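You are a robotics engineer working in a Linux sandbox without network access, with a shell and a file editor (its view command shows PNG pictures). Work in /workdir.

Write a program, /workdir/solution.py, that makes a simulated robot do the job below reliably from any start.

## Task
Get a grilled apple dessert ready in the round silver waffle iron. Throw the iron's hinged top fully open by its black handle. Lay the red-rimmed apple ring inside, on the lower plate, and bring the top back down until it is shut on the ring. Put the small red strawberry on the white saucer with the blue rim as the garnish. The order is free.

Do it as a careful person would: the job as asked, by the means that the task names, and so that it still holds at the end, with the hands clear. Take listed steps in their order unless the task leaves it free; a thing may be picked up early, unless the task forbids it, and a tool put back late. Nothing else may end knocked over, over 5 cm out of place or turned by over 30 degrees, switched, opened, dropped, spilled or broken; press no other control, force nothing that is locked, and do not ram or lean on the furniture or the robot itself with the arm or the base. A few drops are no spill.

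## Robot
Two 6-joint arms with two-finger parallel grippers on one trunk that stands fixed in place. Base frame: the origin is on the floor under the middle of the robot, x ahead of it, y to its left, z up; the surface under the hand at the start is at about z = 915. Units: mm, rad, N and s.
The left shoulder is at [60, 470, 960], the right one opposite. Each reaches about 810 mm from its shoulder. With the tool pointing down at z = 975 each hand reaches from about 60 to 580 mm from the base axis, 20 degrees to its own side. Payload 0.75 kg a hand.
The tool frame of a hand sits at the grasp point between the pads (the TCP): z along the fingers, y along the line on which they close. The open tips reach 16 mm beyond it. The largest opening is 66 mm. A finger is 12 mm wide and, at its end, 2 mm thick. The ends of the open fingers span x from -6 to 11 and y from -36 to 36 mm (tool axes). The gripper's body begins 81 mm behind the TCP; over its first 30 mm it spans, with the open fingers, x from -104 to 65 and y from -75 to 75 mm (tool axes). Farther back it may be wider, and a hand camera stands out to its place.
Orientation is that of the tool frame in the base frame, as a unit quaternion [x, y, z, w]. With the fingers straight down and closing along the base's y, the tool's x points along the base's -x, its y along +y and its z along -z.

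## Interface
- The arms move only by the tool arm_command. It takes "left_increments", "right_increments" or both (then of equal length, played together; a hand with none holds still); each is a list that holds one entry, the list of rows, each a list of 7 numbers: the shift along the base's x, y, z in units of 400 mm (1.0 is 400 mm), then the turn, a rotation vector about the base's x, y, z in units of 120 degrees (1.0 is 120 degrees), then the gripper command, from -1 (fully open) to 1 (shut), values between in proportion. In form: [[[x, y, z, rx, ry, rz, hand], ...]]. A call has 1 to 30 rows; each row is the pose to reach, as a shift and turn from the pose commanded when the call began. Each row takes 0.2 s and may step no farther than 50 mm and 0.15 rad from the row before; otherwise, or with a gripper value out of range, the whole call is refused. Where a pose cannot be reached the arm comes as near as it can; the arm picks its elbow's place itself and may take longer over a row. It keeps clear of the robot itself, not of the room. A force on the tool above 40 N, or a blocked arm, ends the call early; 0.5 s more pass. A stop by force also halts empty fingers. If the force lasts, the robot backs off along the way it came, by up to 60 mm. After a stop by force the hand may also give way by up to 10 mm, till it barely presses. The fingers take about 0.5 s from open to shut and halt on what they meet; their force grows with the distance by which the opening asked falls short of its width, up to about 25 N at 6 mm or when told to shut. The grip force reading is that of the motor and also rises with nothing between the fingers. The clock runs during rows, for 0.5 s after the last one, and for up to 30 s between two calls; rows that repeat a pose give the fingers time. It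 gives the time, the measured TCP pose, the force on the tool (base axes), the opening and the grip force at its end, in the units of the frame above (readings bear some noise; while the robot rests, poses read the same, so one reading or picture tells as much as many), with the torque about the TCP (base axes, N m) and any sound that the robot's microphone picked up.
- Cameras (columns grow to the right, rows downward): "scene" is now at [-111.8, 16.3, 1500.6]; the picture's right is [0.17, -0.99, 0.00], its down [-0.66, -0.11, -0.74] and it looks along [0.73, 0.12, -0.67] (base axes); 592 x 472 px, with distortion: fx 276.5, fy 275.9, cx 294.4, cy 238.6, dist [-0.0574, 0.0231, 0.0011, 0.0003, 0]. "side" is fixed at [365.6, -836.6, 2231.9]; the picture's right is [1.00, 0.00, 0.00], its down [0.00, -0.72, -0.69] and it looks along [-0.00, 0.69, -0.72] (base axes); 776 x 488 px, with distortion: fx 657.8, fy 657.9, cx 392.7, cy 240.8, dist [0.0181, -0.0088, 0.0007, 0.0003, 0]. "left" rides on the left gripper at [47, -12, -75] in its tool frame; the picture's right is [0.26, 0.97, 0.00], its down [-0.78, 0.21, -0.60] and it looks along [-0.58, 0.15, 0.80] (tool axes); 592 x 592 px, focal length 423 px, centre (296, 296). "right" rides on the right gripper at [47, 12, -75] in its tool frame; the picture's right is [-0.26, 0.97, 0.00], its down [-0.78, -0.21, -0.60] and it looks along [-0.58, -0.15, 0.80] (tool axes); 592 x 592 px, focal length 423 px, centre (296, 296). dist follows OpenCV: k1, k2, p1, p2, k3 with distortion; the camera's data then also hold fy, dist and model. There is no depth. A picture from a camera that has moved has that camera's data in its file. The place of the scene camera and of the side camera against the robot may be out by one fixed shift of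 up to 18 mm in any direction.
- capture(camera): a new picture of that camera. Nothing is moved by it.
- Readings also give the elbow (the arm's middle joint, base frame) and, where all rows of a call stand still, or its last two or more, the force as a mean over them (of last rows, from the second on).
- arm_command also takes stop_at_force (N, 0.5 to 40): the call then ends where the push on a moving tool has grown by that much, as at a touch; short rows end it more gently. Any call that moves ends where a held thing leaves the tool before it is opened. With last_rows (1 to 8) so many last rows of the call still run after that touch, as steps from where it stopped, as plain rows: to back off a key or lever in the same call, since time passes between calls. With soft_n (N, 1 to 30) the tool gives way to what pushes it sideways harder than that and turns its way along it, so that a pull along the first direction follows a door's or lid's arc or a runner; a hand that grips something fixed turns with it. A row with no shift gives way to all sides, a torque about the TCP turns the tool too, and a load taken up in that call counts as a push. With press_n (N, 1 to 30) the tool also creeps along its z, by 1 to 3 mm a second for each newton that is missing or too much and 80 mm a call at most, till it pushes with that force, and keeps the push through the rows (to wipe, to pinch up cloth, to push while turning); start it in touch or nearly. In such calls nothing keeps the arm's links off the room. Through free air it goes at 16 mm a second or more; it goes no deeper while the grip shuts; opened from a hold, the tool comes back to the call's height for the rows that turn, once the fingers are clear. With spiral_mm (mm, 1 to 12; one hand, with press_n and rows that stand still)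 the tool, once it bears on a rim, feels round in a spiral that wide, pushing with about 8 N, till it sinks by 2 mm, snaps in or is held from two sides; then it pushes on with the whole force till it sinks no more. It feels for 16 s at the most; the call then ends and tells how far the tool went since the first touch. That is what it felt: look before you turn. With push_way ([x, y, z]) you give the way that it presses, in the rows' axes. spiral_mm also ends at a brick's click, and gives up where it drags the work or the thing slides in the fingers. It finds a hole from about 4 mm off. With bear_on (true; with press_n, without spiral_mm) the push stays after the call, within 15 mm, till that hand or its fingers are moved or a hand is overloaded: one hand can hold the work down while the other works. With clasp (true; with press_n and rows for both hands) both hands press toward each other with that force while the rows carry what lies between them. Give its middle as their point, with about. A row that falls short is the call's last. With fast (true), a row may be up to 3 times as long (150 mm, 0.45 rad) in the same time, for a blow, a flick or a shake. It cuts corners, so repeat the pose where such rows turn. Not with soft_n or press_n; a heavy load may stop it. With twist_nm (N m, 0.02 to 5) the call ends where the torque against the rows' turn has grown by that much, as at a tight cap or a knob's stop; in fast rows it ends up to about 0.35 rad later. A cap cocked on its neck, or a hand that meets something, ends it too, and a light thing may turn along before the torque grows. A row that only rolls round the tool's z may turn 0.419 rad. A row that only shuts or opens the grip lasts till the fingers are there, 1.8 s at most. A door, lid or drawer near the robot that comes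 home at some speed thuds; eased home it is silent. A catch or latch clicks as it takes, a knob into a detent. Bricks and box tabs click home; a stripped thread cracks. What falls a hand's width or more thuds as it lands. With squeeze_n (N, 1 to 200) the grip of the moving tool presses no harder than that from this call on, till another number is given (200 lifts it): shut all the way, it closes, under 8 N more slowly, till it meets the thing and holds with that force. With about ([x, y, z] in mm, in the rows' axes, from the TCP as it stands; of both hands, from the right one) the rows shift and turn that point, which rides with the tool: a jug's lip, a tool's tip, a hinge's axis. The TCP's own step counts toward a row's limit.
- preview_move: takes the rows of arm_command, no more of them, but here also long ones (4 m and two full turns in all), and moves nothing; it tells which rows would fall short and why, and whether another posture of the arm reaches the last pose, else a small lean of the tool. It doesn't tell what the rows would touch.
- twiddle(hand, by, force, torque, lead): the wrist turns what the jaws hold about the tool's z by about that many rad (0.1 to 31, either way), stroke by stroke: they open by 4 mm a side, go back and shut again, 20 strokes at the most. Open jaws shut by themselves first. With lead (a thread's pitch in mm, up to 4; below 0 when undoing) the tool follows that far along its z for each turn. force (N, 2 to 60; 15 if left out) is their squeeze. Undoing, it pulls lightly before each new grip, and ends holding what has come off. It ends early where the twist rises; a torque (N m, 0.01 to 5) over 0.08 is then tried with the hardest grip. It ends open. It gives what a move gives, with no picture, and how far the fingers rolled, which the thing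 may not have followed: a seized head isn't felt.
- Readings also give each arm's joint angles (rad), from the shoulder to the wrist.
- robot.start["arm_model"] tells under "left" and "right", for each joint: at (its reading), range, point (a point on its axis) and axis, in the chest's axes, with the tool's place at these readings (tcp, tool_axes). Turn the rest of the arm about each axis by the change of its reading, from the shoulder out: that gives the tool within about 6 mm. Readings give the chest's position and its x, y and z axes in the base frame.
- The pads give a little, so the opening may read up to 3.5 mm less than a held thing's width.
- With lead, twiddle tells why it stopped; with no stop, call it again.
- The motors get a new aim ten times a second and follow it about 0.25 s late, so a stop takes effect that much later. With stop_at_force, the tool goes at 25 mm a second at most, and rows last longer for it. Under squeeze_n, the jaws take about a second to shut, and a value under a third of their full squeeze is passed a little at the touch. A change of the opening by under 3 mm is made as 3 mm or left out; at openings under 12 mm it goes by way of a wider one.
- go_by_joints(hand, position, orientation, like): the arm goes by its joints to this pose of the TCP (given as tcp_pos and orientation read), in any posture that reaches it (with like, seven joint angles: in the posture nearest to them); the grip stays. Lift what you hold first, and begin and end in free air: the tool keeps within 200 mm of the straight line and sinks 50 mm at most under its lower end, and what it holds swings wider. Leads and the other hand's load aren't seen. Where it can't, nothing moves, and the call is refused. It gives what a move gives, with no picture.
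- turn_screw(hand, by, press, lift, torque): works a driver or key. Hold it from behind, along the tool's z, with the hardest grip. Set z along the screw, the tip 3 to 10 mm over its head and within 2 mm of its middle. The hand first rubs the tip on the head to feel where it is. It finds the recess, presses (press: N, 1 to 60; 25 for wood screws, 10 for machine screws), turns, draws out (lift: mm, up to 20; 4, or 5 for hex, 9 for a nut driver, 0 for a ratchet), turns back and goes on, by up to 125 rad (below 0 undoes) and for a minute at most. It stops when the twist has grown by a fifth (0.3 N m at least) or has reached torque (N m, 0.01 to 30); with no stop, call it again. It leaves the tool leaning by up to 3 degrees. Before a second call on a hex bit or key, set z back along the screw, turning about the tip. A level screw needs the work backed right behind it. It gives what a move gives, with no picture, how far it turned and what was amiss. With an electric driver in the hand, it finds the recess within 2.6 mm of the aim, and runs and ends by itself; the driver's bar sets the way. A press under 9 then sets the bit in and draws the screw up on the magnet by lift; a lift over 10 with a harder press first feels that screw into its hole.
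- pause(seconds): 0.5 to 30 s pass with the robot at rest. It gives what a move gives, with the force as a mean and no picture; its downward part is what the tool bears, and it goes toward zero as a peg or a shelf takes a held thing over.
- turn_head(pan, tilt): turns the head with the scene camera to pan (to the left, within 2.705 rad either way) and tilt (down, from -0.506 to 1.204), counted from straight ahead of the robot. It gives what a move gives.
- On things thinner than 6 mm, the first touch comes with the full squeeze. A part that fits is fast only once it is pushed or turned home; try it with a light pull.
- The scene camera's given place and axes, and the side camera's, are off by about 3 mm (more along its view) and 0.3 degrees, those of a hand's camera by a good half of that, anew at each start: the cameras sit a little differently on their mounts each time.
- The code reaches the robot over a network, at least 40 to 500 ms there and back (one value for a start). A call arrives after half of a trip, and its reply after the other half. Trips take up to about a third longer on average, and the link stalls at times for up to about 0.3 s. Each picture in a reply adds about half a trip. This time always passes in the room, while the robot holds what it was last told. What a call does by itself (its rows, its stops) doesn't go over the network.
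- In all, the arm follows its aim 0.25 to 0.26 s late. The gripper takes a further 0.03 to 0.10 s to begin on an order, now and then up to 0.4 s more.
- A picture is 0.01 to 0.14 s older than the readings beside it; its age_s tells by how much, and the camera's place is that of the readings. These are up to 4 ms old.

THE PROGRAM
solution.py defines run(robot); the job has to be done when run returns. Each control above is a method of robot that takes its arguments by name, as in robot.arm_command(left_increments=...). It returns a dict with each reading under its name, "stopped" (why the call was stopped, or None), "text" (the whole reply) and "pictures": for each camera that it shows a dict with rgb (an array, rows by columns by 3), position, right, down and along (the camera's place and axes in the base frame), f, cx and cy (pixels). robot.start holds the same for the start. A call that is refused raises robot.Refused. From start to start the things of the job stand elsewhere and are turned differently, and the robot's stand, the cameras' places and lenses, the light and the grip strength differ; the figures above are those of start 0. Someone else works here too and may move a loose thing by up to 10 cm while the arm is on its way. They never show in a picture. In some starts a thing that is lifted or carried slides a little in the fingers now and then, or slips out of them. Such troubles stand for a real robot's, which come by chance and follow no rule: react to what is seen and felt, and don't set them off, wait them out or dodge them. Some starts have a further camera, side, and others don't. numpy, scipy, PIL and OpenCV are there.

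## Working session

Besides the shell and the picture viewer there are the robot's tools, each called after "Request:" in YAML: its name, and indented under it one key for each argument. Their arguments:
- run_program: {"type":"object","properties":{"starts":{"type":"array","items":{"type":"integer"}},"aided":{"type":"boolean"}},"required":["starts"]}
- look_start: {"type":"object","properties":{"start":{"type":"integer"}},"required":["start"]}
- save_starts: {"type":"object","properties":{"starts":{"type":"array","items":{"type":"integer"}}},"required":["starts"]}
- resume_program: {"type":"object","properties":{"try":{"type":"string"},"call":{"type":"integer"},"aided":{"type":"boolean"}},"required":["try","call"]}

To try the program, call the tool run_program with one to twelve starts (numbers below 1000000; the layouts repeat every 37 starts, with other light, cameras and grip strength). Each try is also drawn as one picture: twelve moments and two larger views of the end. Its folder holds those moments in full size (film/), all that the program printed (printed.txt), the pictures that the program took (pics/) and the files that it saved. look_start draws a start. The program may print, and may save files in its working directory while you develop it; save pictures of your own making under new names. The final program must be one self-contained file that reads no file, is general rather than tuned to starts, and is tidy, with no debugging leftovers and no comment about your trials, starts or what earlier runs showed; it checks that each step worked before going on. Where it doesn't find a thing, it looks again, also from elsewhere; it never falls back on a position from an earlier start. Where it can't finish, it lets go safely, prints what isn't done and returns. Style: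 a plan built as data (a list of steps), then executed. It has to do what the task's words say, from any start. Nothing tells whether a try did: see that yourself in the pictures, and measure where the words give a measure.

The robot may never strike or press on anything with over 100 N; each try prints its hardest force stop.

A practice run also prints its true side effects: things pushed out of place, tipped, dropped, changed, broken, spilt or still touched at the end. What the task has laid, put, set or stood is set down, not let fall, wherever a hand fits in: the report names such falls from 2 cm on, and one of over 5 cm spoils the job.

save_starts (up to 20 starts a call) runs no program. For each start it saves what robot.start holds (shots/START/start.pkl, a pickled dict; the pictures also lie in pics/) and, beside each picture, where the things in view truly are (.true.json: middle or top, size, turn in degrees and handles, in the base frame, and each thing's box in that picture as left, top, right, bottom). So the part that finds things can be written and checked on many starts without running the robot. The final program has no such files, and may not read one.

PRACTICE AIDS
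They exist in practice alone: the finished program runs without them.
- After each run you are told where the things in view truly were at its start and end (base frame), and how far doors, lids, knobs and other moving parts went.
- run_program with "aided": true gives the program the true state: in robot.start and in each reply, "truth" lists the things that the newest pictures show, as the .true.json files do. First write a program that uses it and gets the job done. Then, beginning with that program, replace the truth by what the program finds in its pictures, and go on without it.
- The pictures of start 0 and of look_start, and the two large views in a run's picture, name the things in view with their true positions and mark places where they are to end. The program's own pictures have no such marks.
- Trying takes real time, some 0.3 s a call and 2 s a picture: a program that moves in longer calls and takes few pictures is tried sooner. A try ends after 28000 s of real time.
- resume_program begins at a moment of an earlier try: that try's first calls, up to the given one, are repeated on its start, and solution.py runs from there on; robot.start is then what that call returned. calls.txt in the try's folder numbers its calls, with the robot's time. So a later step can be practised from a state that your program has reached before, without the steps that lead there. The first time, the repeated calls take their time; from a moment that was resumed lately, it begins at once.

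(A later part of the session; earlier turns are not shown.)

View /workdir/dev/m1.png

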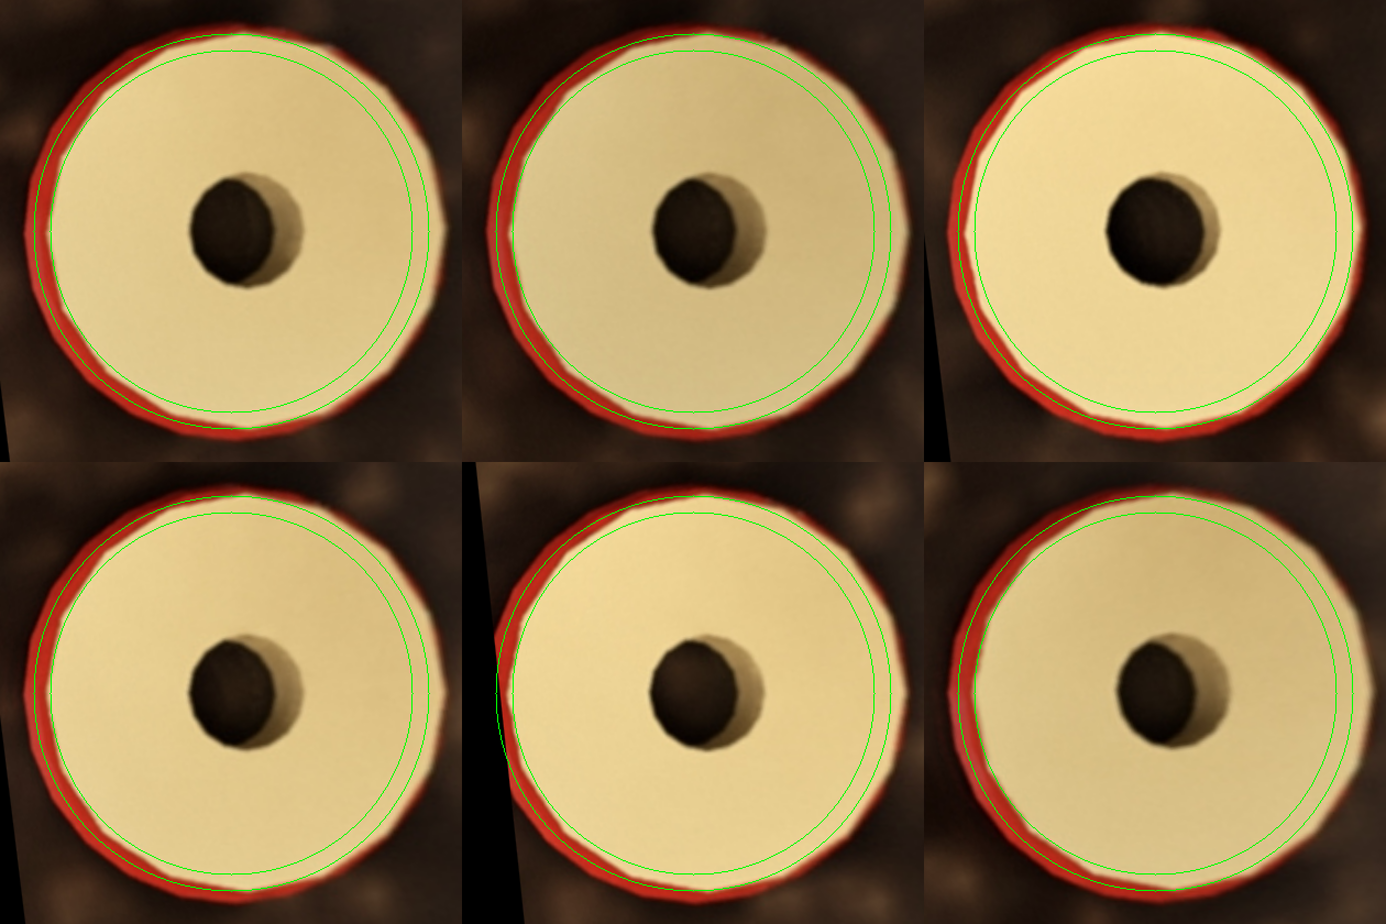

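```bash
cd /workdir/src; wc -l *; cat p1_core.py
```

```text
   47 harness.py
  450 p1_core.py
  172 p2_find.py
  166 p3_job.py
   37 x1.py
   31 x2.py
  903 total
"""Grilled apple dessert: strawberry on the saucer, apple ring shut into the waffle iron.

The arms' readings are some degrees and millimetres out, so every hand picture is matched against
the counter's grain in the scene picture, and a filter learns the arms' errors from that. All
places below are in the frame that this gives. Lengths are in mm, named angles in degrees.
"""
import copy
from collections import namedtuple

import cv2
import numpy as np
from scipy.spatial.transform import Rotation

COUNTER = 915.0
UP = np.array([0.0, 0.0, 1.0])

# The gripper, in tool axes; the y of a finger's points is counted from its pad.
FULLY_OPEN = 66.0
TIP = 16.0
TIP_HALF_WIDTH = 5.7
PAD_MIDDLE = np.array([2.7, 0.0, 0.0])
FINGER_EDGES = np.array([[11.5, 11.5, -2], [8.4, 0.35, 16], [-3.0, 0.3, 16], [-8.5, 1.0, -16]])
FINGER_HULL = np.array([[8.4, 0, 16], [-3, 0, 16], [12, 12, -2], [13, 60, -22], [14, 1, -45],
                        [-14, 1, -45], [-24, 60, -45]])

# The arm: farther than REACH from the shoulder, the wrist's friction reads as a collision.
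WRIST_TO_TCP = 200.0
ARM_LINK = 303.0
REACH = 562.0


class Setback(Exception):
    """An attempt went wrong; the step may be tried again."""


# ---------------------------------------------------------------------------------------- geometry

def turn(axis, degrees):
    return Rotation.from_euler(axis, degrees, degrees=True).as_matrix()


def matrix(rotation_vector):
    return Rotation.from_rotvec(rotation_vector).as_matrix()


def vector(rotation):
    return Rotation.from_matrix(rotation).as_rotvec()


def attitude(heading, tilt):
    """Fingers down, tilted forward along the heading, closing across it."""
    return turn("z", heading) @ turn("y", -tilt) @ np.diag([-1.0, 1.0, -1.0])


def apart(a, b):
    """Distance in plan."""
    return float(np.hypot(a[0] - b[0], a[1] - b[1]))


def lattice(*axes):
    return np.stack(np.meshgrid(*axes, indexing="ij"), -1).reshape(-1, len(axes))


def eased(count):
    """Shares of a way, one for each row, that start and end gently."""
    return 0.5 - 0.5 * np.cos(np.pi * np.arange(1, count + 1) / count)


def summit(score, guess, spans, steps, rounds=3):
    """The parameters that score best, by grid searches that narrow in; and their score."""
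    guess, spans, steps = (np.array(a, float) for a in (guess, spans, steps))
    for _ in range(rounds):
        counts = np.round(spans / steps).astype(int)
        tried = guess + lattice(*[np.arange(-n, n + 1) * s for n, s in zip(counts, steps)])
        scores = np.concatenate([score(part) for part in np.array_split(tried, 1 + len(tried) // 2000)])
        guess = tried[scores.argmax()]
        spans, steps = np.minimum(spans, steps * 4 / 3), steps / 3
    return guess, scores.max()


class Chain:
    """Kinematics of one arm."""

    JOINTS = [0, 1, 3, 4, 5, 6]

    def __init__(self, start, side):
        model, chest = start["arm_model"][side], np.array(start["chest position"])
        self.rest, self.ranges, points, axes = (
            np.array(model[key], float)[self.JOINTS] for key in ("at", "range", "point", "axis"))
        self.points = points + chest
        self.axes = axes / np.linalg.norm(axes, axis=1, keepdims=True)
        self.tcp = np.array(model["tcp"]) + chest
        self.tool = Rotation.from_matrix(np.array(model["tool_axes"]).T).as_matrix()
        self.shoulder = self.points[1]

    def forward(self, joints):
        """The tool's position and axes, and the Jacobian."""
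        rotation, shift, axes, points = np.eye(3), np.zeros(3), [], []
        for own, axis, point in zip(matrix(self.axes * (joints - self.rest)[:, None]), self.axes, self.points):
            axes.append(rotation @ axis)
            points.append(rotation @ point + shift)
            shift = shift + rotation @ (point - own @ point)
            rotation = rotation @ own
        position = rotation @ self.tcp + shift
        jacobian = np.vstack([np.cross(axes, position - np.array(points)).T, np.transpose(axes)])
        return position, rotation @ self.tool, jacobian

    def inverse(self, position, axes, joints):
        """The joint angles for a pose, in the posture of the given ones."""
        weights = np.array([1, 1, 1, 200, 200, 200.0])
        for _ in range(60):
            at, at_axes, jacobian = self.forward(joints)
            miss = weights * np.r_[position - at, vector(axes @ at_axes.T)]
            if np.linalg.norm(miss) < 0.01:
                break
            jacobian = jacobian * weights[:, None]
            step = np.linalg.solve(jacobian.T @ jacobian + 4 * np.eye(6), jacobian.T @ miss)
            joints = np.clip(joints + step * min(1, 0.4 / abs(step).max()), *self.ranges.T)
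        if np.linalg.norm(miss) > 2:
            raise Setback("a pose is out of the arm's reach")
        return joints


# ---------------------------------------------------------------------------------------- pictures

class View:
    """A picture with the place of its camera."""

    def __init__(self, picture):
        self.rgb = picture["rgb"].astype(np.float32)
        self.position = np.array(picture["position"], float)
        self.axes = Rotation.from_matrix(
            np.transpose([picture[key] for key in ("right", "down", "along")])).as_matrix()
        self.lens = np.array([[picture["f"], 0, picture["cx"]],
                              [0, picture.get("fy", picture["f"]), picture["cy"]], [0, 0, 1.0]])
        self.distortion = np.array(picture.get("dist", np.zeros(5)), float)
        self.shade = cv2.GaussianBlur(np.log(self.rgb.mean(2) + 10), (0, 0), 0.7)
        self.clear = np.ones(self.shade.shape, bool)

    def placed(self, position, axes):
        view = copy.copy(self)
        view.position, view.axes = position, axes
        return view

    def project(self, points):
        """Pixels of points; far outside the picture for those beside or behind the camera."""
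        seen = (np.asarray(points, float) - self.position) @ self.axes
        depth = np.maximum(seen[..., 2], 1e-3)
        x, y = seen[..., 0] / depth, seen[..., 1] / depth
        if self.distortion.any():
            k1, k2, p1, p2, k3 = self.distortion
            r2 = np.minimum(x * x + y * y, 3.0)
            gain = 1 + r2 * (k1 + r2 * (k2 + r2 * k3))
            x, y = (x * gain + 2 * p1 * x * y + p2 * (r2 + 2 * x * x),
                    y * gain + 2 * p2 * x * y + p1 * (r2 + 2 * y * y))
        return np.clip(np.stack([x, y], -1) * self.lens.diagonal()[:2] + self.lens[:2, 2], -2e4, 2e4)

    def rays(self, pixels):
        flat = cv2.undistortPoints(np.asarray(pixels, float).reshape(-1, 1, 2), self.lens, self.distortion)
        return np.c_[flat.reshape(-1, 2), np.ones(len(flat))] @ self.axes.T

    def on_level(self, pixels, z):
        """Where the pixels' rays meet the level z; far away for those that don't."""
        rays = self.rays(pixels)
        return self.position + rays * ((z - self.position[2]) / np.minimum(rays[:, 2], -1e-3))[:, None]

    def sample(self, image, points):
        """An image's values at points (rows x columns x 3), and which of them are in sight."""
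        pixels = self.project(points).astype(np.float32)
        seen = cv2.remap(self.clear.astype(np.float32), pixels, None, cv2.INTER_LINEAR) > 0.99
        return cv2.remap(image, pixels, None, cv2.INTER_LINEAR), seen

    def contrast(self, bright, dark):
        """For pairs of points across an edge: from -1 to 1, how much brighter the first ones are."""
        (a, seen_a), (b, seen_b) = self.sample(self.shade, bright), self.sample(self.shade, dark)
        return (a - b) / (abs(a - b) + 0.25) * (seen_a & seen_b)


def both_fingers(points, opening):
    return [(points + [0, opening / 2, 0]) * [1, side, 1] for side in (1, -1)]


def mount_shift(view, opening):
    """How far a hand camera (placed in tool axes) sits from its given place, by the fingers' edges."""
    detail = view.shade - cv2.GaussianBlur(view.shade, (0, 0), 2.5)
    across, down = cv2.Sobel(detail, -1, 1, 0), cv2.Sobel(detail, -1, 0, 1)

    def score(shifts):
        total = 0
        for corners in both_fingers(FINGER_EDGES, opening):
            for first, second, count in zip(corners, corners[1:], (48, 16, 48)):
                edge = np.linspace(first, second, count + 2)[1:-1]
                pixels = view.project(edge - (shifts @ view.axes.T)[:, None]).astype(np.float32)
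                along = np.diff(view.project([first, second]), axis=0)[0]
                slope = (across * along[1] - down * along[0]) / np.linalg.norm(along)
                steep = cv2.remap(slope.astype(np.float32), pixels, None, cv2.INTER_LINEAR)
                total = total + np.sqrt(abs(steep.reshape(len(shifts), -1, 4).mean(2))).sum(1)
        return total * np.exp(-0.002 * (shifts ** 2).sum(1))

    return view.axes @ summit(score, np.zeros(3), [5, 5, 5], [0.33, 0.33, 0.5], rounds=2)[0]


class Survey:
    """Learns the errors of the scene camera and of both arms from the counter's grain.

    The state holds the scene camera's turn and shift and, for each arm, its joints' offsets, its
    base's shift and a small further shift and turn of the tool that changes from place to place.
    """

    CELL = 1.5
    ARM = {"left": slice(6, 21), "right": slice(21, 36)}
    DRIFT = np.r_[np.full(3, 1.0), np.full(3, np.radians(0.17))]
    SPREAD = np.r_[np.full(3, np.radians(0.3)), np.full(3, 9.0),
                   np.tile(np.r_[np.radians([1.5, 0.8, 0.8, 3.5, 2.2, 3.5]), np.full(3, 4.0), DRIFT], 2)]

    def __init__(self):
        self.state = np.zeros(36)
        self.covariance = np.diag(self.SPREAD ** 2)
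        self.reference = None
        self.matched_at = {}

    def errors(self, side):
        return self.state[self.ARM[side]]

    def corrected(self, scene, state=None):
        state = self.state if state is None else state
        return scene.placed(scene.position + state[3:6], matrix(state[:3]) @ scene.axes)

    def grain(self, view, cells):
        """The counter's grain at the cells, evened out in contrast, and where it is in sight."""
        blur = 0.3 * self.CELL * view.lens[0, 0] / (view.position[2] - COUNTER)
        shade, seen = view.sample(cv2.GaussianBlur(view.shade, (0, 0), blur), cells)
        bright = cv2.dilate(cv2.GaussianBlur(view.rgb.max(2), (0, 0), 2), np.ones((5, 5), np.uint8))
        seen &= view.sample(bright, cells)[0] < 140
        seen &= np.linalg.norm(cells - view.position, axis=-1) < 3.3 * (view.position[2] - COUNTER)
        weight = seen.astype(np.float32)

        def smooth(image, mm):
            sigma = mm / self.CELL
            return cv2.GaussianBlur(image * weight, (0, 0), sigma) / (cv2.GaussianBlur(weight, (0, 0), sigma) + 1e-4)

        band = smooth(shade, 1.8) - smooth(shade, 8)
        return band / np.sqrt(smooth(band * band, 16) + 1e-4) * weight, seen

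    def matches(self, view, patch, search):
        """Pixels of the hand picture and of the scene picture that show the same spots."""
        scene = self.corrected(self.reference)
        corner = np.r_[view.position[:2] + 180 * view.axes[:2, 2] - 270, COUNTER]
        steps = np.arange(0, 540, self.CELL)
        cells = corner + lattice(steps, steps, [0]).reshape(len(steps), len(steps), 3)
        (near, seen), (far, _) = self.grain(view, cells), self.grain(scene, cells)
        half, slack = int(patch / self.CELL), int(search / self.CELL) + 1
        pairs = []
        for i, j in lattice(*[np.arange(half, len(steps) - half, int(0.6 * half))] * 2):
            box = np.s_[i - half:i + half + 1, j - half:j + half + 1]
            if seen[box].mean() < 0.7:
                continue
            top, left = max(0, i - half - slack), max(0, j - half - slack)
            window, power = far[top:i + half + slack + 1, left:j + half + slack + 1], (near[box] ** 2).sum()
            energy = cv2.matchTemplate(window ** 2, seen[box].astype(np.float32), cv2.TM_CCORR)
            fit = cv2.matchTemplate(window, near[box], cv2.TM_CCORR) / np.sqrt(power * np.maximum(energy, power / 2))
            a, b = np.unravel_index(fit.argmax(), fit.shape)
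            if fit[a, b] > 0.5 and 0 < a < fit.shape[0] - 1 and 0 < b < fit.shape[1] - 1:
                finer = [0.5 * (u - w) / (u - 2 * v + w - 1e-9) for u, v, w in (fit[a - 1:a + 2, b], fit[a, b - 1:b + 2])]
                pairs.append([[i, j, 0], [top + half + a + finer[0], left + half + b + finer[1], 0]])
        if len(pairs) < 8:
            return None
        pairs = corner + self.CELL * np.array(pairs)
        _, agree = cv2.estimateAffine2D(*(pairs[:, k, :2].astype(np.float32) for k in (0, 1)),
                                        ransacReprojThreshold=1.5 + search / 12)
        pairs = pairs[agree.ravel() > 0]
        return (view.project(pairs[:, 0]), scene.project(pairs[:, 1])) if len(pairs) >= 8 else None

    def fit(self, side, place, pixels, prior):
        """Moves the state so that matched pixels meet on the counter; gives its covariance and the gaps."""
        def gaps(state):
            near = place(state[self.ARM[side]]).on_level(pixels[0], COUNTER)
            return (near - self.corrected(self.reference, state).on_level(pixels[1], COUNTER))[:, :2]

        known, noise = np.linalg.inv(self.covariance), max(0.5, 0.1 * np.sqrt(len(pixels[0])))
        for tolerance in (100, 3, 1, 1):
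            gap = gaps(self.state)
            slopes = np.stack([(gaps(self.state + nudge) - gap).ravel() / nudge.sum()
                               for nudge in np.diag(1e-3 * self.SPREAD)], 1)
            weights = np.repeat(1 / (1 + (gap ** 2).sum(1) / tolerance ** 2), 2) / noise ** 2
            information = known + slopes.T @ (weights[:, None] * slopes)
            self.state = self.state - np.linalg.solve(
                information, slopes.T @ (weights * gap.ravel()) + known @ (self.state - prior))
        return np.linalg.inv(information), np.linalg.norm(gaps(self.state), axis=1)

    def learn(self, side, place):
        """Takes in a hand picture; place(errors) gives its view for the arm's errors."""
        where = place(self.errors(side)).position
        kept = np.exp(-np.linalg.norm(where - self.matched_at.get(side, where)) / 200)
        drift = np.arange(36)[self.ARM[side]][9:]
        fade = np.ones(36)
        fade[drift] = kept
        before = self.state, self.covariance
        prior = self.state * fade
        self.covariance = self.covariance * np.outer(fade, fade)
        self.covariance[drift, drift] += (1.05 - kept ** 2) * self.DRIFT ** 2
        self.state = prior
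        stages = [(30, 14), (25, 4)] if side in self.matched_at else [(35, 65), (30, 12), (25, 4)]
        for patch, search in stages:
            pixels = self.matches(place(self.errors(side)), patch, search)
            if pixels is None:
                break
            covariance, gaps = self.fit(side, place, pixels, prior)
        if pixels is None or len(gaps) < (12 if side in self.matched_at else 30) or np.median(gaps) > 0.9:
            self.state, self.covariance = before
            return False
        self.covariance, self.matched_at[side] = covariance, where
        return True


# -------------------------------------------------------------------------------------------- arms

class Hand:
    """One arm, steered by the true pose of the point between its pads."""

    def __init__(self, robot, side, survey):
        self.robot, self.side, self.survey = robot, side, survey
        self.chain = Chain(robot.start, side)
        self.take(robot.start)
        self.aim = self.chain.forward(self.joints)[:2]
        self.opening = FULLY_OPEN
        self.lag_errors = np.zeros((2, 6))
        self.planned = None
        view = View(robot.start["pictures"][side])
        position, axes = self.aim
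        self.given_mount = axes.T @ (view.position - position), axes.T @ view.axes
        self.mount = self.given_mount[0] + mount_shift(view.placed(*self.given_mount), self.width)

    def take(self, reply):
        """Notes a reply's readings; the position is read more finely than the joints."""
        joints = np.array(reply[self.side + "_joint angles"])[Chain.JOINTS]
        position, _, jacobian = self.chain.forward(joints)
        levers, miss = jacobian[:3], reply[self.side + "_tcp_pos"] - position
        self.joints = joints + levers.T @ np.linalg.solve(levers @ levers.T + 1e4 * np.eye(3), miss)
        self.width = reply[self.side + "_width"]

    def tool_pose(self, joints, errors):
        position, axes, _ = self.chain.forward(joints + errors[:6])
        return position + errors[6:9] + errors[9:12], matrix(errors[12:]) @ axes

    @property
    def pose(self):
        position, axes = self.tool_pose(self.joints, self.survey.errors(self.side))
        return position + axes @ PAD_MIDDLE, axes

    def joints_for(self, position, axes, near):
        errors = self.survey.errors(self.side)
        tcp = position - axes @ PAD_MIDDLE - errors[6:9] - errors[9:12]
        return self.chain.inverse(tcp, matrix(-errors[12:]) @ axes, near + errors[:6]) - errors[:6]

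    def heading(self, point):
        offset = point - self.chain.shoulder
        return np.degrees(np.arctan2(offset[1], offset[0]))

    def wrist(self, position, axes):
        """From the shoulder to the wrist, for a pose."""
        return position - WRIST_TO_TCP * axes[..., 2] - self.chain.shoulder - self.survey.errors(self.side)[6:9]

    def within_reach(self, position, axes):
        """The position, drawn in toward the shoulder where the arm would be stretched."""
        wrist = self.wrist(position, axes)
        excess = 1 - np.sqrt(REACH ** 2 - wrist[2] ** 2) / np.hypot(*wrist[:2])
        return position - max(0, excess) * wrist * [1, 1, 0]

    def lag_band(self, joints):
        """How far each joint's order has to lead it for it to move down, and up: sag and friction."""
        levers = -self.chain.forward(joints)[2][2] / 500
        sag = np.array([0, -8 + 20.7 * levers[1], 10, 0, -7 + 11 * levers[4], 0]) / 1000
        friction = np.array([3.3, 7 + 12 * abs(levers[1]), 10.5, 2.3, 5.5, 3.8]) / 1000
        return np.array([-sag - friction, -sag + friction]) + self.lag_errors

    def send(self, aims, **options):
        """Plays commanded poses, with steps put in between where two are too far apart."""
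        dense = []
        for (start, start_axes), (end, end_axes) in zip([self.aim] + aims, aims):
            spin = vector(end_axes @ start_axes.T)
            count = int(max(np.linalg.norm(end - start) / 48, np.linalg.norm(spin) / 0.14)) + 1
            dense += [(start + (end - start) * k / count, matrix(spin * k / count) @ start_axes)
                      for k in range(1, count + 1)]
        for first in range(0, len(dense), 30):
            part = dense[first:first + 30]
            rows = [[*((position - self.aim[0]) / 400).tolist(),
                     *(vector(axes @ self.aim[1].T) / np.radians(120)).tolist(),
                     1 - 2 * self.opening / FULLY_OPEN] for position, axes in part]
            reply = self.robot.arm_command(**{self.side + "_increments": [rows]}, **options)
            self.take(reply)
            self.aim = part[-1]
            if reply["stopped"]:
                self.aim, self.planned = self.chain.forward(self.joints)[:2], None
                raise Setback(f"the {self.side} arm was stopped: {reply['stopped']}")

    def follow(self, poses, loaded=False):
        """Goes through poses, leading each joint by its lag. Under load, a lag is left to stand."""
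        joints = self.planned if loaded and self.planned is not None else self.joints
        low, high = self.lag_band(joints)
        lead = np.clip((self.chain.inverse(*self.aim, joints) - joints - low) / (high - low), 0, 1)
        mark, driven, aims = joints, np.zeros(6, bool), []
        for pose in poses:
            joints = self.joints_for(*pose, joints)
            moved = abs(joints - mark) > 0.0007
            lead, mark, driven = np.where(moved, joints > mark, lead), np.where(moved, joints, mark), driven | moved
            low, high = self.lag_band(joints)
            aims.append(self.chain.forward(joints + low + lead * (high - low))[:2])
        self.send(aims)
        self.planned = joints if loaded else None
        if not loaded:
            edge = lead[driven].astype(int), np.flatnonzero(driven)
            self.lag_errors[edge] = np.clip(self.lag_errors[edge] + (joints - self.joints)[driven], -0.012, 0.012)

    def move(self, position, axes, pace=30.0, within=None):
        """Goes straight to a pose, at a mean pace in mm a row; corrects itself till it is within so many mm."""
        for _ in range(4):
            start, start_axes = self.pose
            spin = vector(axes @ start_axes.T)
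            count = int(max(np.linalg.norm(position - start) / pace, np.linalg.norm(spin) / 0.08)) + 2
            self.follow([(start + (position - start) * k, matrix(spin * k) @ start_axes) for k in eased(count)])
            if within is None or np.linalg.norm(self.pose[0] - position) <= within:
                return
        if np.linalg.norm(self.pose[0] - position) > within + 4:
            raise Setback(f"the {self.side} hand doesn't get to its place")

    def fingers(self, opening, squeeze=None):
        """Sets the opening, with the arm at rest; gives the opening reached."""
        if squeeze is not None or opening != self.opening:
            self.opening = opening
            self.send([self.aim] * (3 if squeeze is None else 8), **({"squeeze_n": squeeze} if squeeze else {}))
        return self.width

    def look(self):
        """A hand picture, with the camera's true place and the fingers marked as hiding the rest."""
        view = View(self.robot.capture(camera=self.side)["pictures"][self.side])
        axes = view.axes @ self.given_mount[1].T
        self.joints = self.chain.inverse(view.position - axes @ self.given_mount[0], axes, self.joints)
        hidden = np.zeros(view.shade.shape, np.uint8)
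        for hull in both_fingers(FINGER_HULL, self.width):
            pixels = view.placed(self.mount, self.given_mount[1]).project(hull)
            cv2.fillConvexPoly(hidden, cv2.convexHull(pixels.astype(np.int32)), 1)
        view.clear = cv2.dilate(hidden, np.ones((9, 9), np.uint8)) == 0

        def place(errors):
            position, tool_axes = self.tool_pose(self.joints, errors)
            return view.placed(position + tool_axes @ self.mount, tool_axes @ self.given_mount[1])

        self.survey.learn(self.side, place)
        return place(self.survey.errors(self.side))
```

```bash
cd /workdir/src; cat p2_find.py
```

```text
# ----------------------------------------------------------------------------------------- finding

RING_RADIUS, RING_FACE, RING_HOLE, RING_HEIGHT = 35.0, 33.5, 9.3, 8.0
SAUCER_RADIUS, SAUCER_HEIGHT, SAUCER_WELL = 69.5, 24.0, 7.0
BERRY_MIDDLE, BERRY_WAIST = 13.0, 9.5

# The iron, from the middle of its plate: x toward the hinge, z from the floor.
HINGE = np.array([109.0, 0.0, 992.0])
BAR = np.array([-146.0, 0.0, 997.0])
BUTTON = np.array([-134.0, 22.0, 940.0])
LID_MIDDLE, LID_RADIUS = np.array([2.0, 0.0, 1005.0]), 101.0
HANDLE_RADIUS, HANDLE_HALF, HANDLE_BEND = 8.0, 35.0, 10.0
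PLATE, PLATE_RIM = 978.0, 992.0
WIDE_OPEN = 100.0

Spot = namedtuple("Spot", "place area slimness")


def circle(radius, degrees):
    angles = np.radians(degrees)
    return radius * np.c_[np.cos(angles), np.sin(angles), np.zeros(len(angles))]


def on_counter(point):
    return 230 < point[0] < 720 and abs(point[1]) < 800


def redness(view):
    red, green, blue = cv2.split(cv2.GaussianBlur(view.rgb, (0, 0), 0.6))
    return ((red > 90) & (red > 2.05 * np.maximum(green, blue))).astype(np.uint8)


def red_spots(view, z):
    """The red patches that are wholly in sight, taken to be at the level z; areas are in square mm."""
    count, labels = cv2.connectedComponents(redness(view))
    border = cv2.erode(view.clear.astype(np.uint8), np.ones((3, 3), np.uint8), borderValue=0) == 0
    spots = []
    for label in set(range(1, count)) - set(np.unique(labels[border])):
        outline = cv2.findContours((labels == label).astype(np.uint8), cv2.RETR_EXTERNAL, cv2.CHAIN_APPROX_NONE)[0]
        filled = cv2.drawContours(np.zeros(labels.shape, np.uint8), outline, -1, 1, cv2.FILLED)
        pixels = np.argwhere(filled)[:, ::-1]
        if len(pixels) < 6:
            continue
        place = view.on_level(pixels.mean(0), z)[0]
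        rays = view.rays(pixels)
        spread = np.linalg.eigvalsh(np.cov((rays / np.linalg.norm(rays, axis=1, keepdims=True)).T))
        angle = (np.linalg.norm(rays, axis=1) ** -3).sum() / (view.lens[0, 0] * view.lens[1, 1])
        spots.append(Spot(place, angle * ((place - view.position) ** 2).sum(), np.sqrt(spread[2] / (spread[1] + 1e-9))))
    return [spot for spot in spots if on_counter(spot.place)]


def pale_discs(view, z, radius):
    """Pale discs of that radius at the level z: the share of their edge that is seen, and their middles."""
    pale = cv2.GaussianBlur(view.rgb[..., 1:].max(2), (0, 0), 0.6) > 120
    inside = cv2.erode(view.clear.astype(np.uint8), np.ones((5, 5), np.uint8), borderValue=0) > 0
    outlines, family = cv2.findContours((pale & view.clear).astype(np.uint8), cv2.RETR_CCOMP, cv2.CHAIN_APPROX_NONE)
    discs, chance = [], np.random.default_rng(0)
    for outline, (*_, parent) in zip(outlines, family[0] if outlines else []):
        pixels = outline[:, 0][inside[outline[:, 0, 1], outline[:, 0, 0]]]
        if len(pixels) < 25 or parent >= 0:
            continue
        edge = view.on_level(pixels[::1 + len(pixels) // 400], z)[:, :2]
        a, b = edge[chance.integers(len(edge), size=(2, 300))]
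        chord = np.linalg.norm(b - a, axis=1, keepdims=True) + 1e-6
        rise = np.sqrt(np.maximum(radius ** 2 - chord ** 2 / 4, 0))
        middles = (a + b) / 2 + rise * (b - a)[:, ::-1] * [1, -1] / chord
        slack = 0.06 * radius + np.linalg.norm(np.r_[np.median(edge, 0), z] - view.position) / view.lens[0, 0]
        misses = np.linalg.norm(edge - middles[:, None], axis=2) - radius
        middle = middles[(abs(misses) < slack).sum(1).argmax()]
        for _ in range(5):
            spokes = edge - middle
            lengths = np.linalg.norm(spokes, axis=1) + 1e-6
            on = abs(lengths - radius) < slack
            middle = middle + np.linalg.lstsq(spokes[on] / lengths[on, None], lengths[on] - radius, rcond=None)[0]
        share = len(set(np.degrees(np.arctan2(*spokes[on].T)) // 15)) / 24
        middle = np.r_[middle, z]
        face, seen = view.sample(pale.astype(np.float32), middle + circle(0.75 * radius, np.arange(0, 360, 10))[None])
        if on_counter(middle) and on.mean() > 0.5 and seen.any() and face[seen].mean() > 0.8:
            discs.append((share, middle))
    return sorted(discs, key=lambda disc: -disc[0])


def find_saucer(view):
    """The middle of the saucer, on the counter."""
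    view = copy.copy(view)
    view.clear = view.clear & (cv2.dilate(redness(view), np.ones((7, 7), np.uint8)) == 0)
    for share, middle in pale_discs(view, COUNTER + SAUCER_HEIGHT, SAUCER_RADIUS):
        colours, seen = view.sample(view.rgb, middle + circle(52, np.arange(0, 360, 10))[None])
        if share >= 0.3 and seen.any() and np.median(colours[seen][:, 2] / (colours[seen][:, 0] + 1)) > 0.6:
            return middle - SAUCER_HEIGHT * UP
    return None


def find_ring(view, floor=COUNTER):
    """The middle of the ring's underside, if it lies at that level: a pale face, a red skin and a hole."""
    for share, middle in pale_discs(view, floor + RING_HEIGHT, RING_FACE):
        rounds = middle + np.stack([circle(r, np.arange(0, 360, 10)) for r in np.arange(4, 40.0)])
        colours, seen = view.sample(view.rgb, rounds)
        red = seen & (colours[..., 0] > 1.7 * colours[..., 1]) & (colours[..., 0] > 80)
        if share >= 0.5 and red[28:].any(0).sum() >= 5 and colours[0, :, 1].min() < 0.7 * np.median(colours[18, :, 1]):
            return middle - RING_HEIGHT * UP
    return None


def find_berry(view, floor=COUNTER):
    """The middle of the strawberry's foot, if it stands at that level."""
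    spots = [spot for spot in red_spots(view, floor + BERRY_MIDDLE) if 450 < spot.area < 1150 and spot.slimness < 1.6]
    return min(spots, key=lambda spot: abs(spot.area - 750)).place - BERRY_MIDDLE * UP if spots else None


def iron_points(poses, points, lid_angles=0.0):
    """Points of the iron for poses (x, y, heading); with lid angles, points that ride on the lid."""
    poses, points = np.atleast_2d(poses), np.atleast_2d(points) - HINGE
    swing, heading = np.radians(np.reshape(lid_angles, (-1, 1))), np.radians(poses[:, 2:3])
    x = HINGE[0] + points[:, 0] * np.cos(swing) + points[:, 2] * np.sin(swing)
    z = HINGE[2] - points[:, 0] * np.sin(swing) + points[:, 2] * np.cos(swing)
    return np.stack(np.broadcast_arrays(poses[:, 0:1] + x * np.cos(heading) - points[:, 1] * np.sin(heading),
                                        poses[:, 1:2] + x * np.sin(heading) + points[:, 1] * np.cos(heading), z), -1)


def find_shut_iron(view):
    """The pose (x, y, heading) of the iron, from its orange button and the edge of its shut lid."""
    best, best_score = None, 0.35
    for spot in red_spots(view, BUTTON[2]):
        if not 60 < spot.area < 420:
            continue
        pixel = np.linalg.norm(spot.place - view.position) / view.lens[0, 0]
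        inner, outer = (LID_MIDDLE + circle(LID_RADIUS + side * (1 + pixel), np.arange(-120, 121, 4)) for side in (-1, 1))

        def poses(tried):
            headings = tried * [0, 0, 1]
            return headings + (spot.place - iron_points(headings, BUTTON)[:, 0] + tried) * [1, 1, 0]

        def score(tried):
            edge = view.contrast(iron_points(poses(tried), inner), iron_points(poses(tried), outer)).mean(1)
            return edge - 0.01 * (tried[:, :2] ** 2).sum(1) / (1 + pixel) ** 2

        found, found_score = summit(score, np.zeros(3), [6, 6, 50], [1.5, 1.5, 1])
        if found_score > best_score:
            best, best_score = poses(found[None])[0], found_score
    find_shut_iron.score = best_score
    return best


def handle_outline(view, iron, lid_angle, beyond):
    """Points along both sides of the handle as the view sees it, so far beyond its surface."""
    bend = circle(HANDLE_BEND, np.linspace(180, 90, 6)) + [HANDLE_BEND, HANDLE_HALF - HANDLE_BEND, 0]
    half = np.vstack([np.linspace([0, 2, 0], bend[0], 8, endpoint=False), bend,
                      np.linspace(bend[-1], [30, HANDLE_HALF, 0], 8)[1:]])
    line = iron_points(iron, BAR + np.vstack([half[::-1] * [1, -1, 1], half]), lid_angle)[0]
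    sides = np.cross(np.gradient(line, axis=0), line - view.position)
    sides *= (HANDLE_RADIUS + beyond) / np.linalg.norm(sides, axis=1, keepdims=True)
    return np.vstack([line + sides, line - sides])


def find_bar(view, iron, lid_angle):
    """The middle of the raised handle's bar, from its dark outline; it is near that lid angle's place."""
    shift = np.zeros(3)
    for beyond, span, step in ((3.0, 24, 2.0), (1.0, 3, 0.5)):
        outer, inner = (handle_outline(view, iron, lid_angle, side * beyond) for side in (1, -1))
        shift, score = summit(lambda tried: view.contrast(outer + tried[:, None], inner + tried[:, None]).mean(1),
                              shift, [span] * 3, [step] * 3, rounds=2)
    find_bar.score = score
    return iron_points(iron, BAR, lid_angle)[0, 0] + shift if score > 0.25 else None


def lid_angle_at(iron, bar):
    """The lid's angle that brings the bar nearest to that place."""
    angles = np.arange(-5, WIDE_OPEN + 8, 0.1)
    return angles[np.linalg.norm(iron_points(iron, BAR, angles)[:, 0] - bar, axis=1).argmin()]
```

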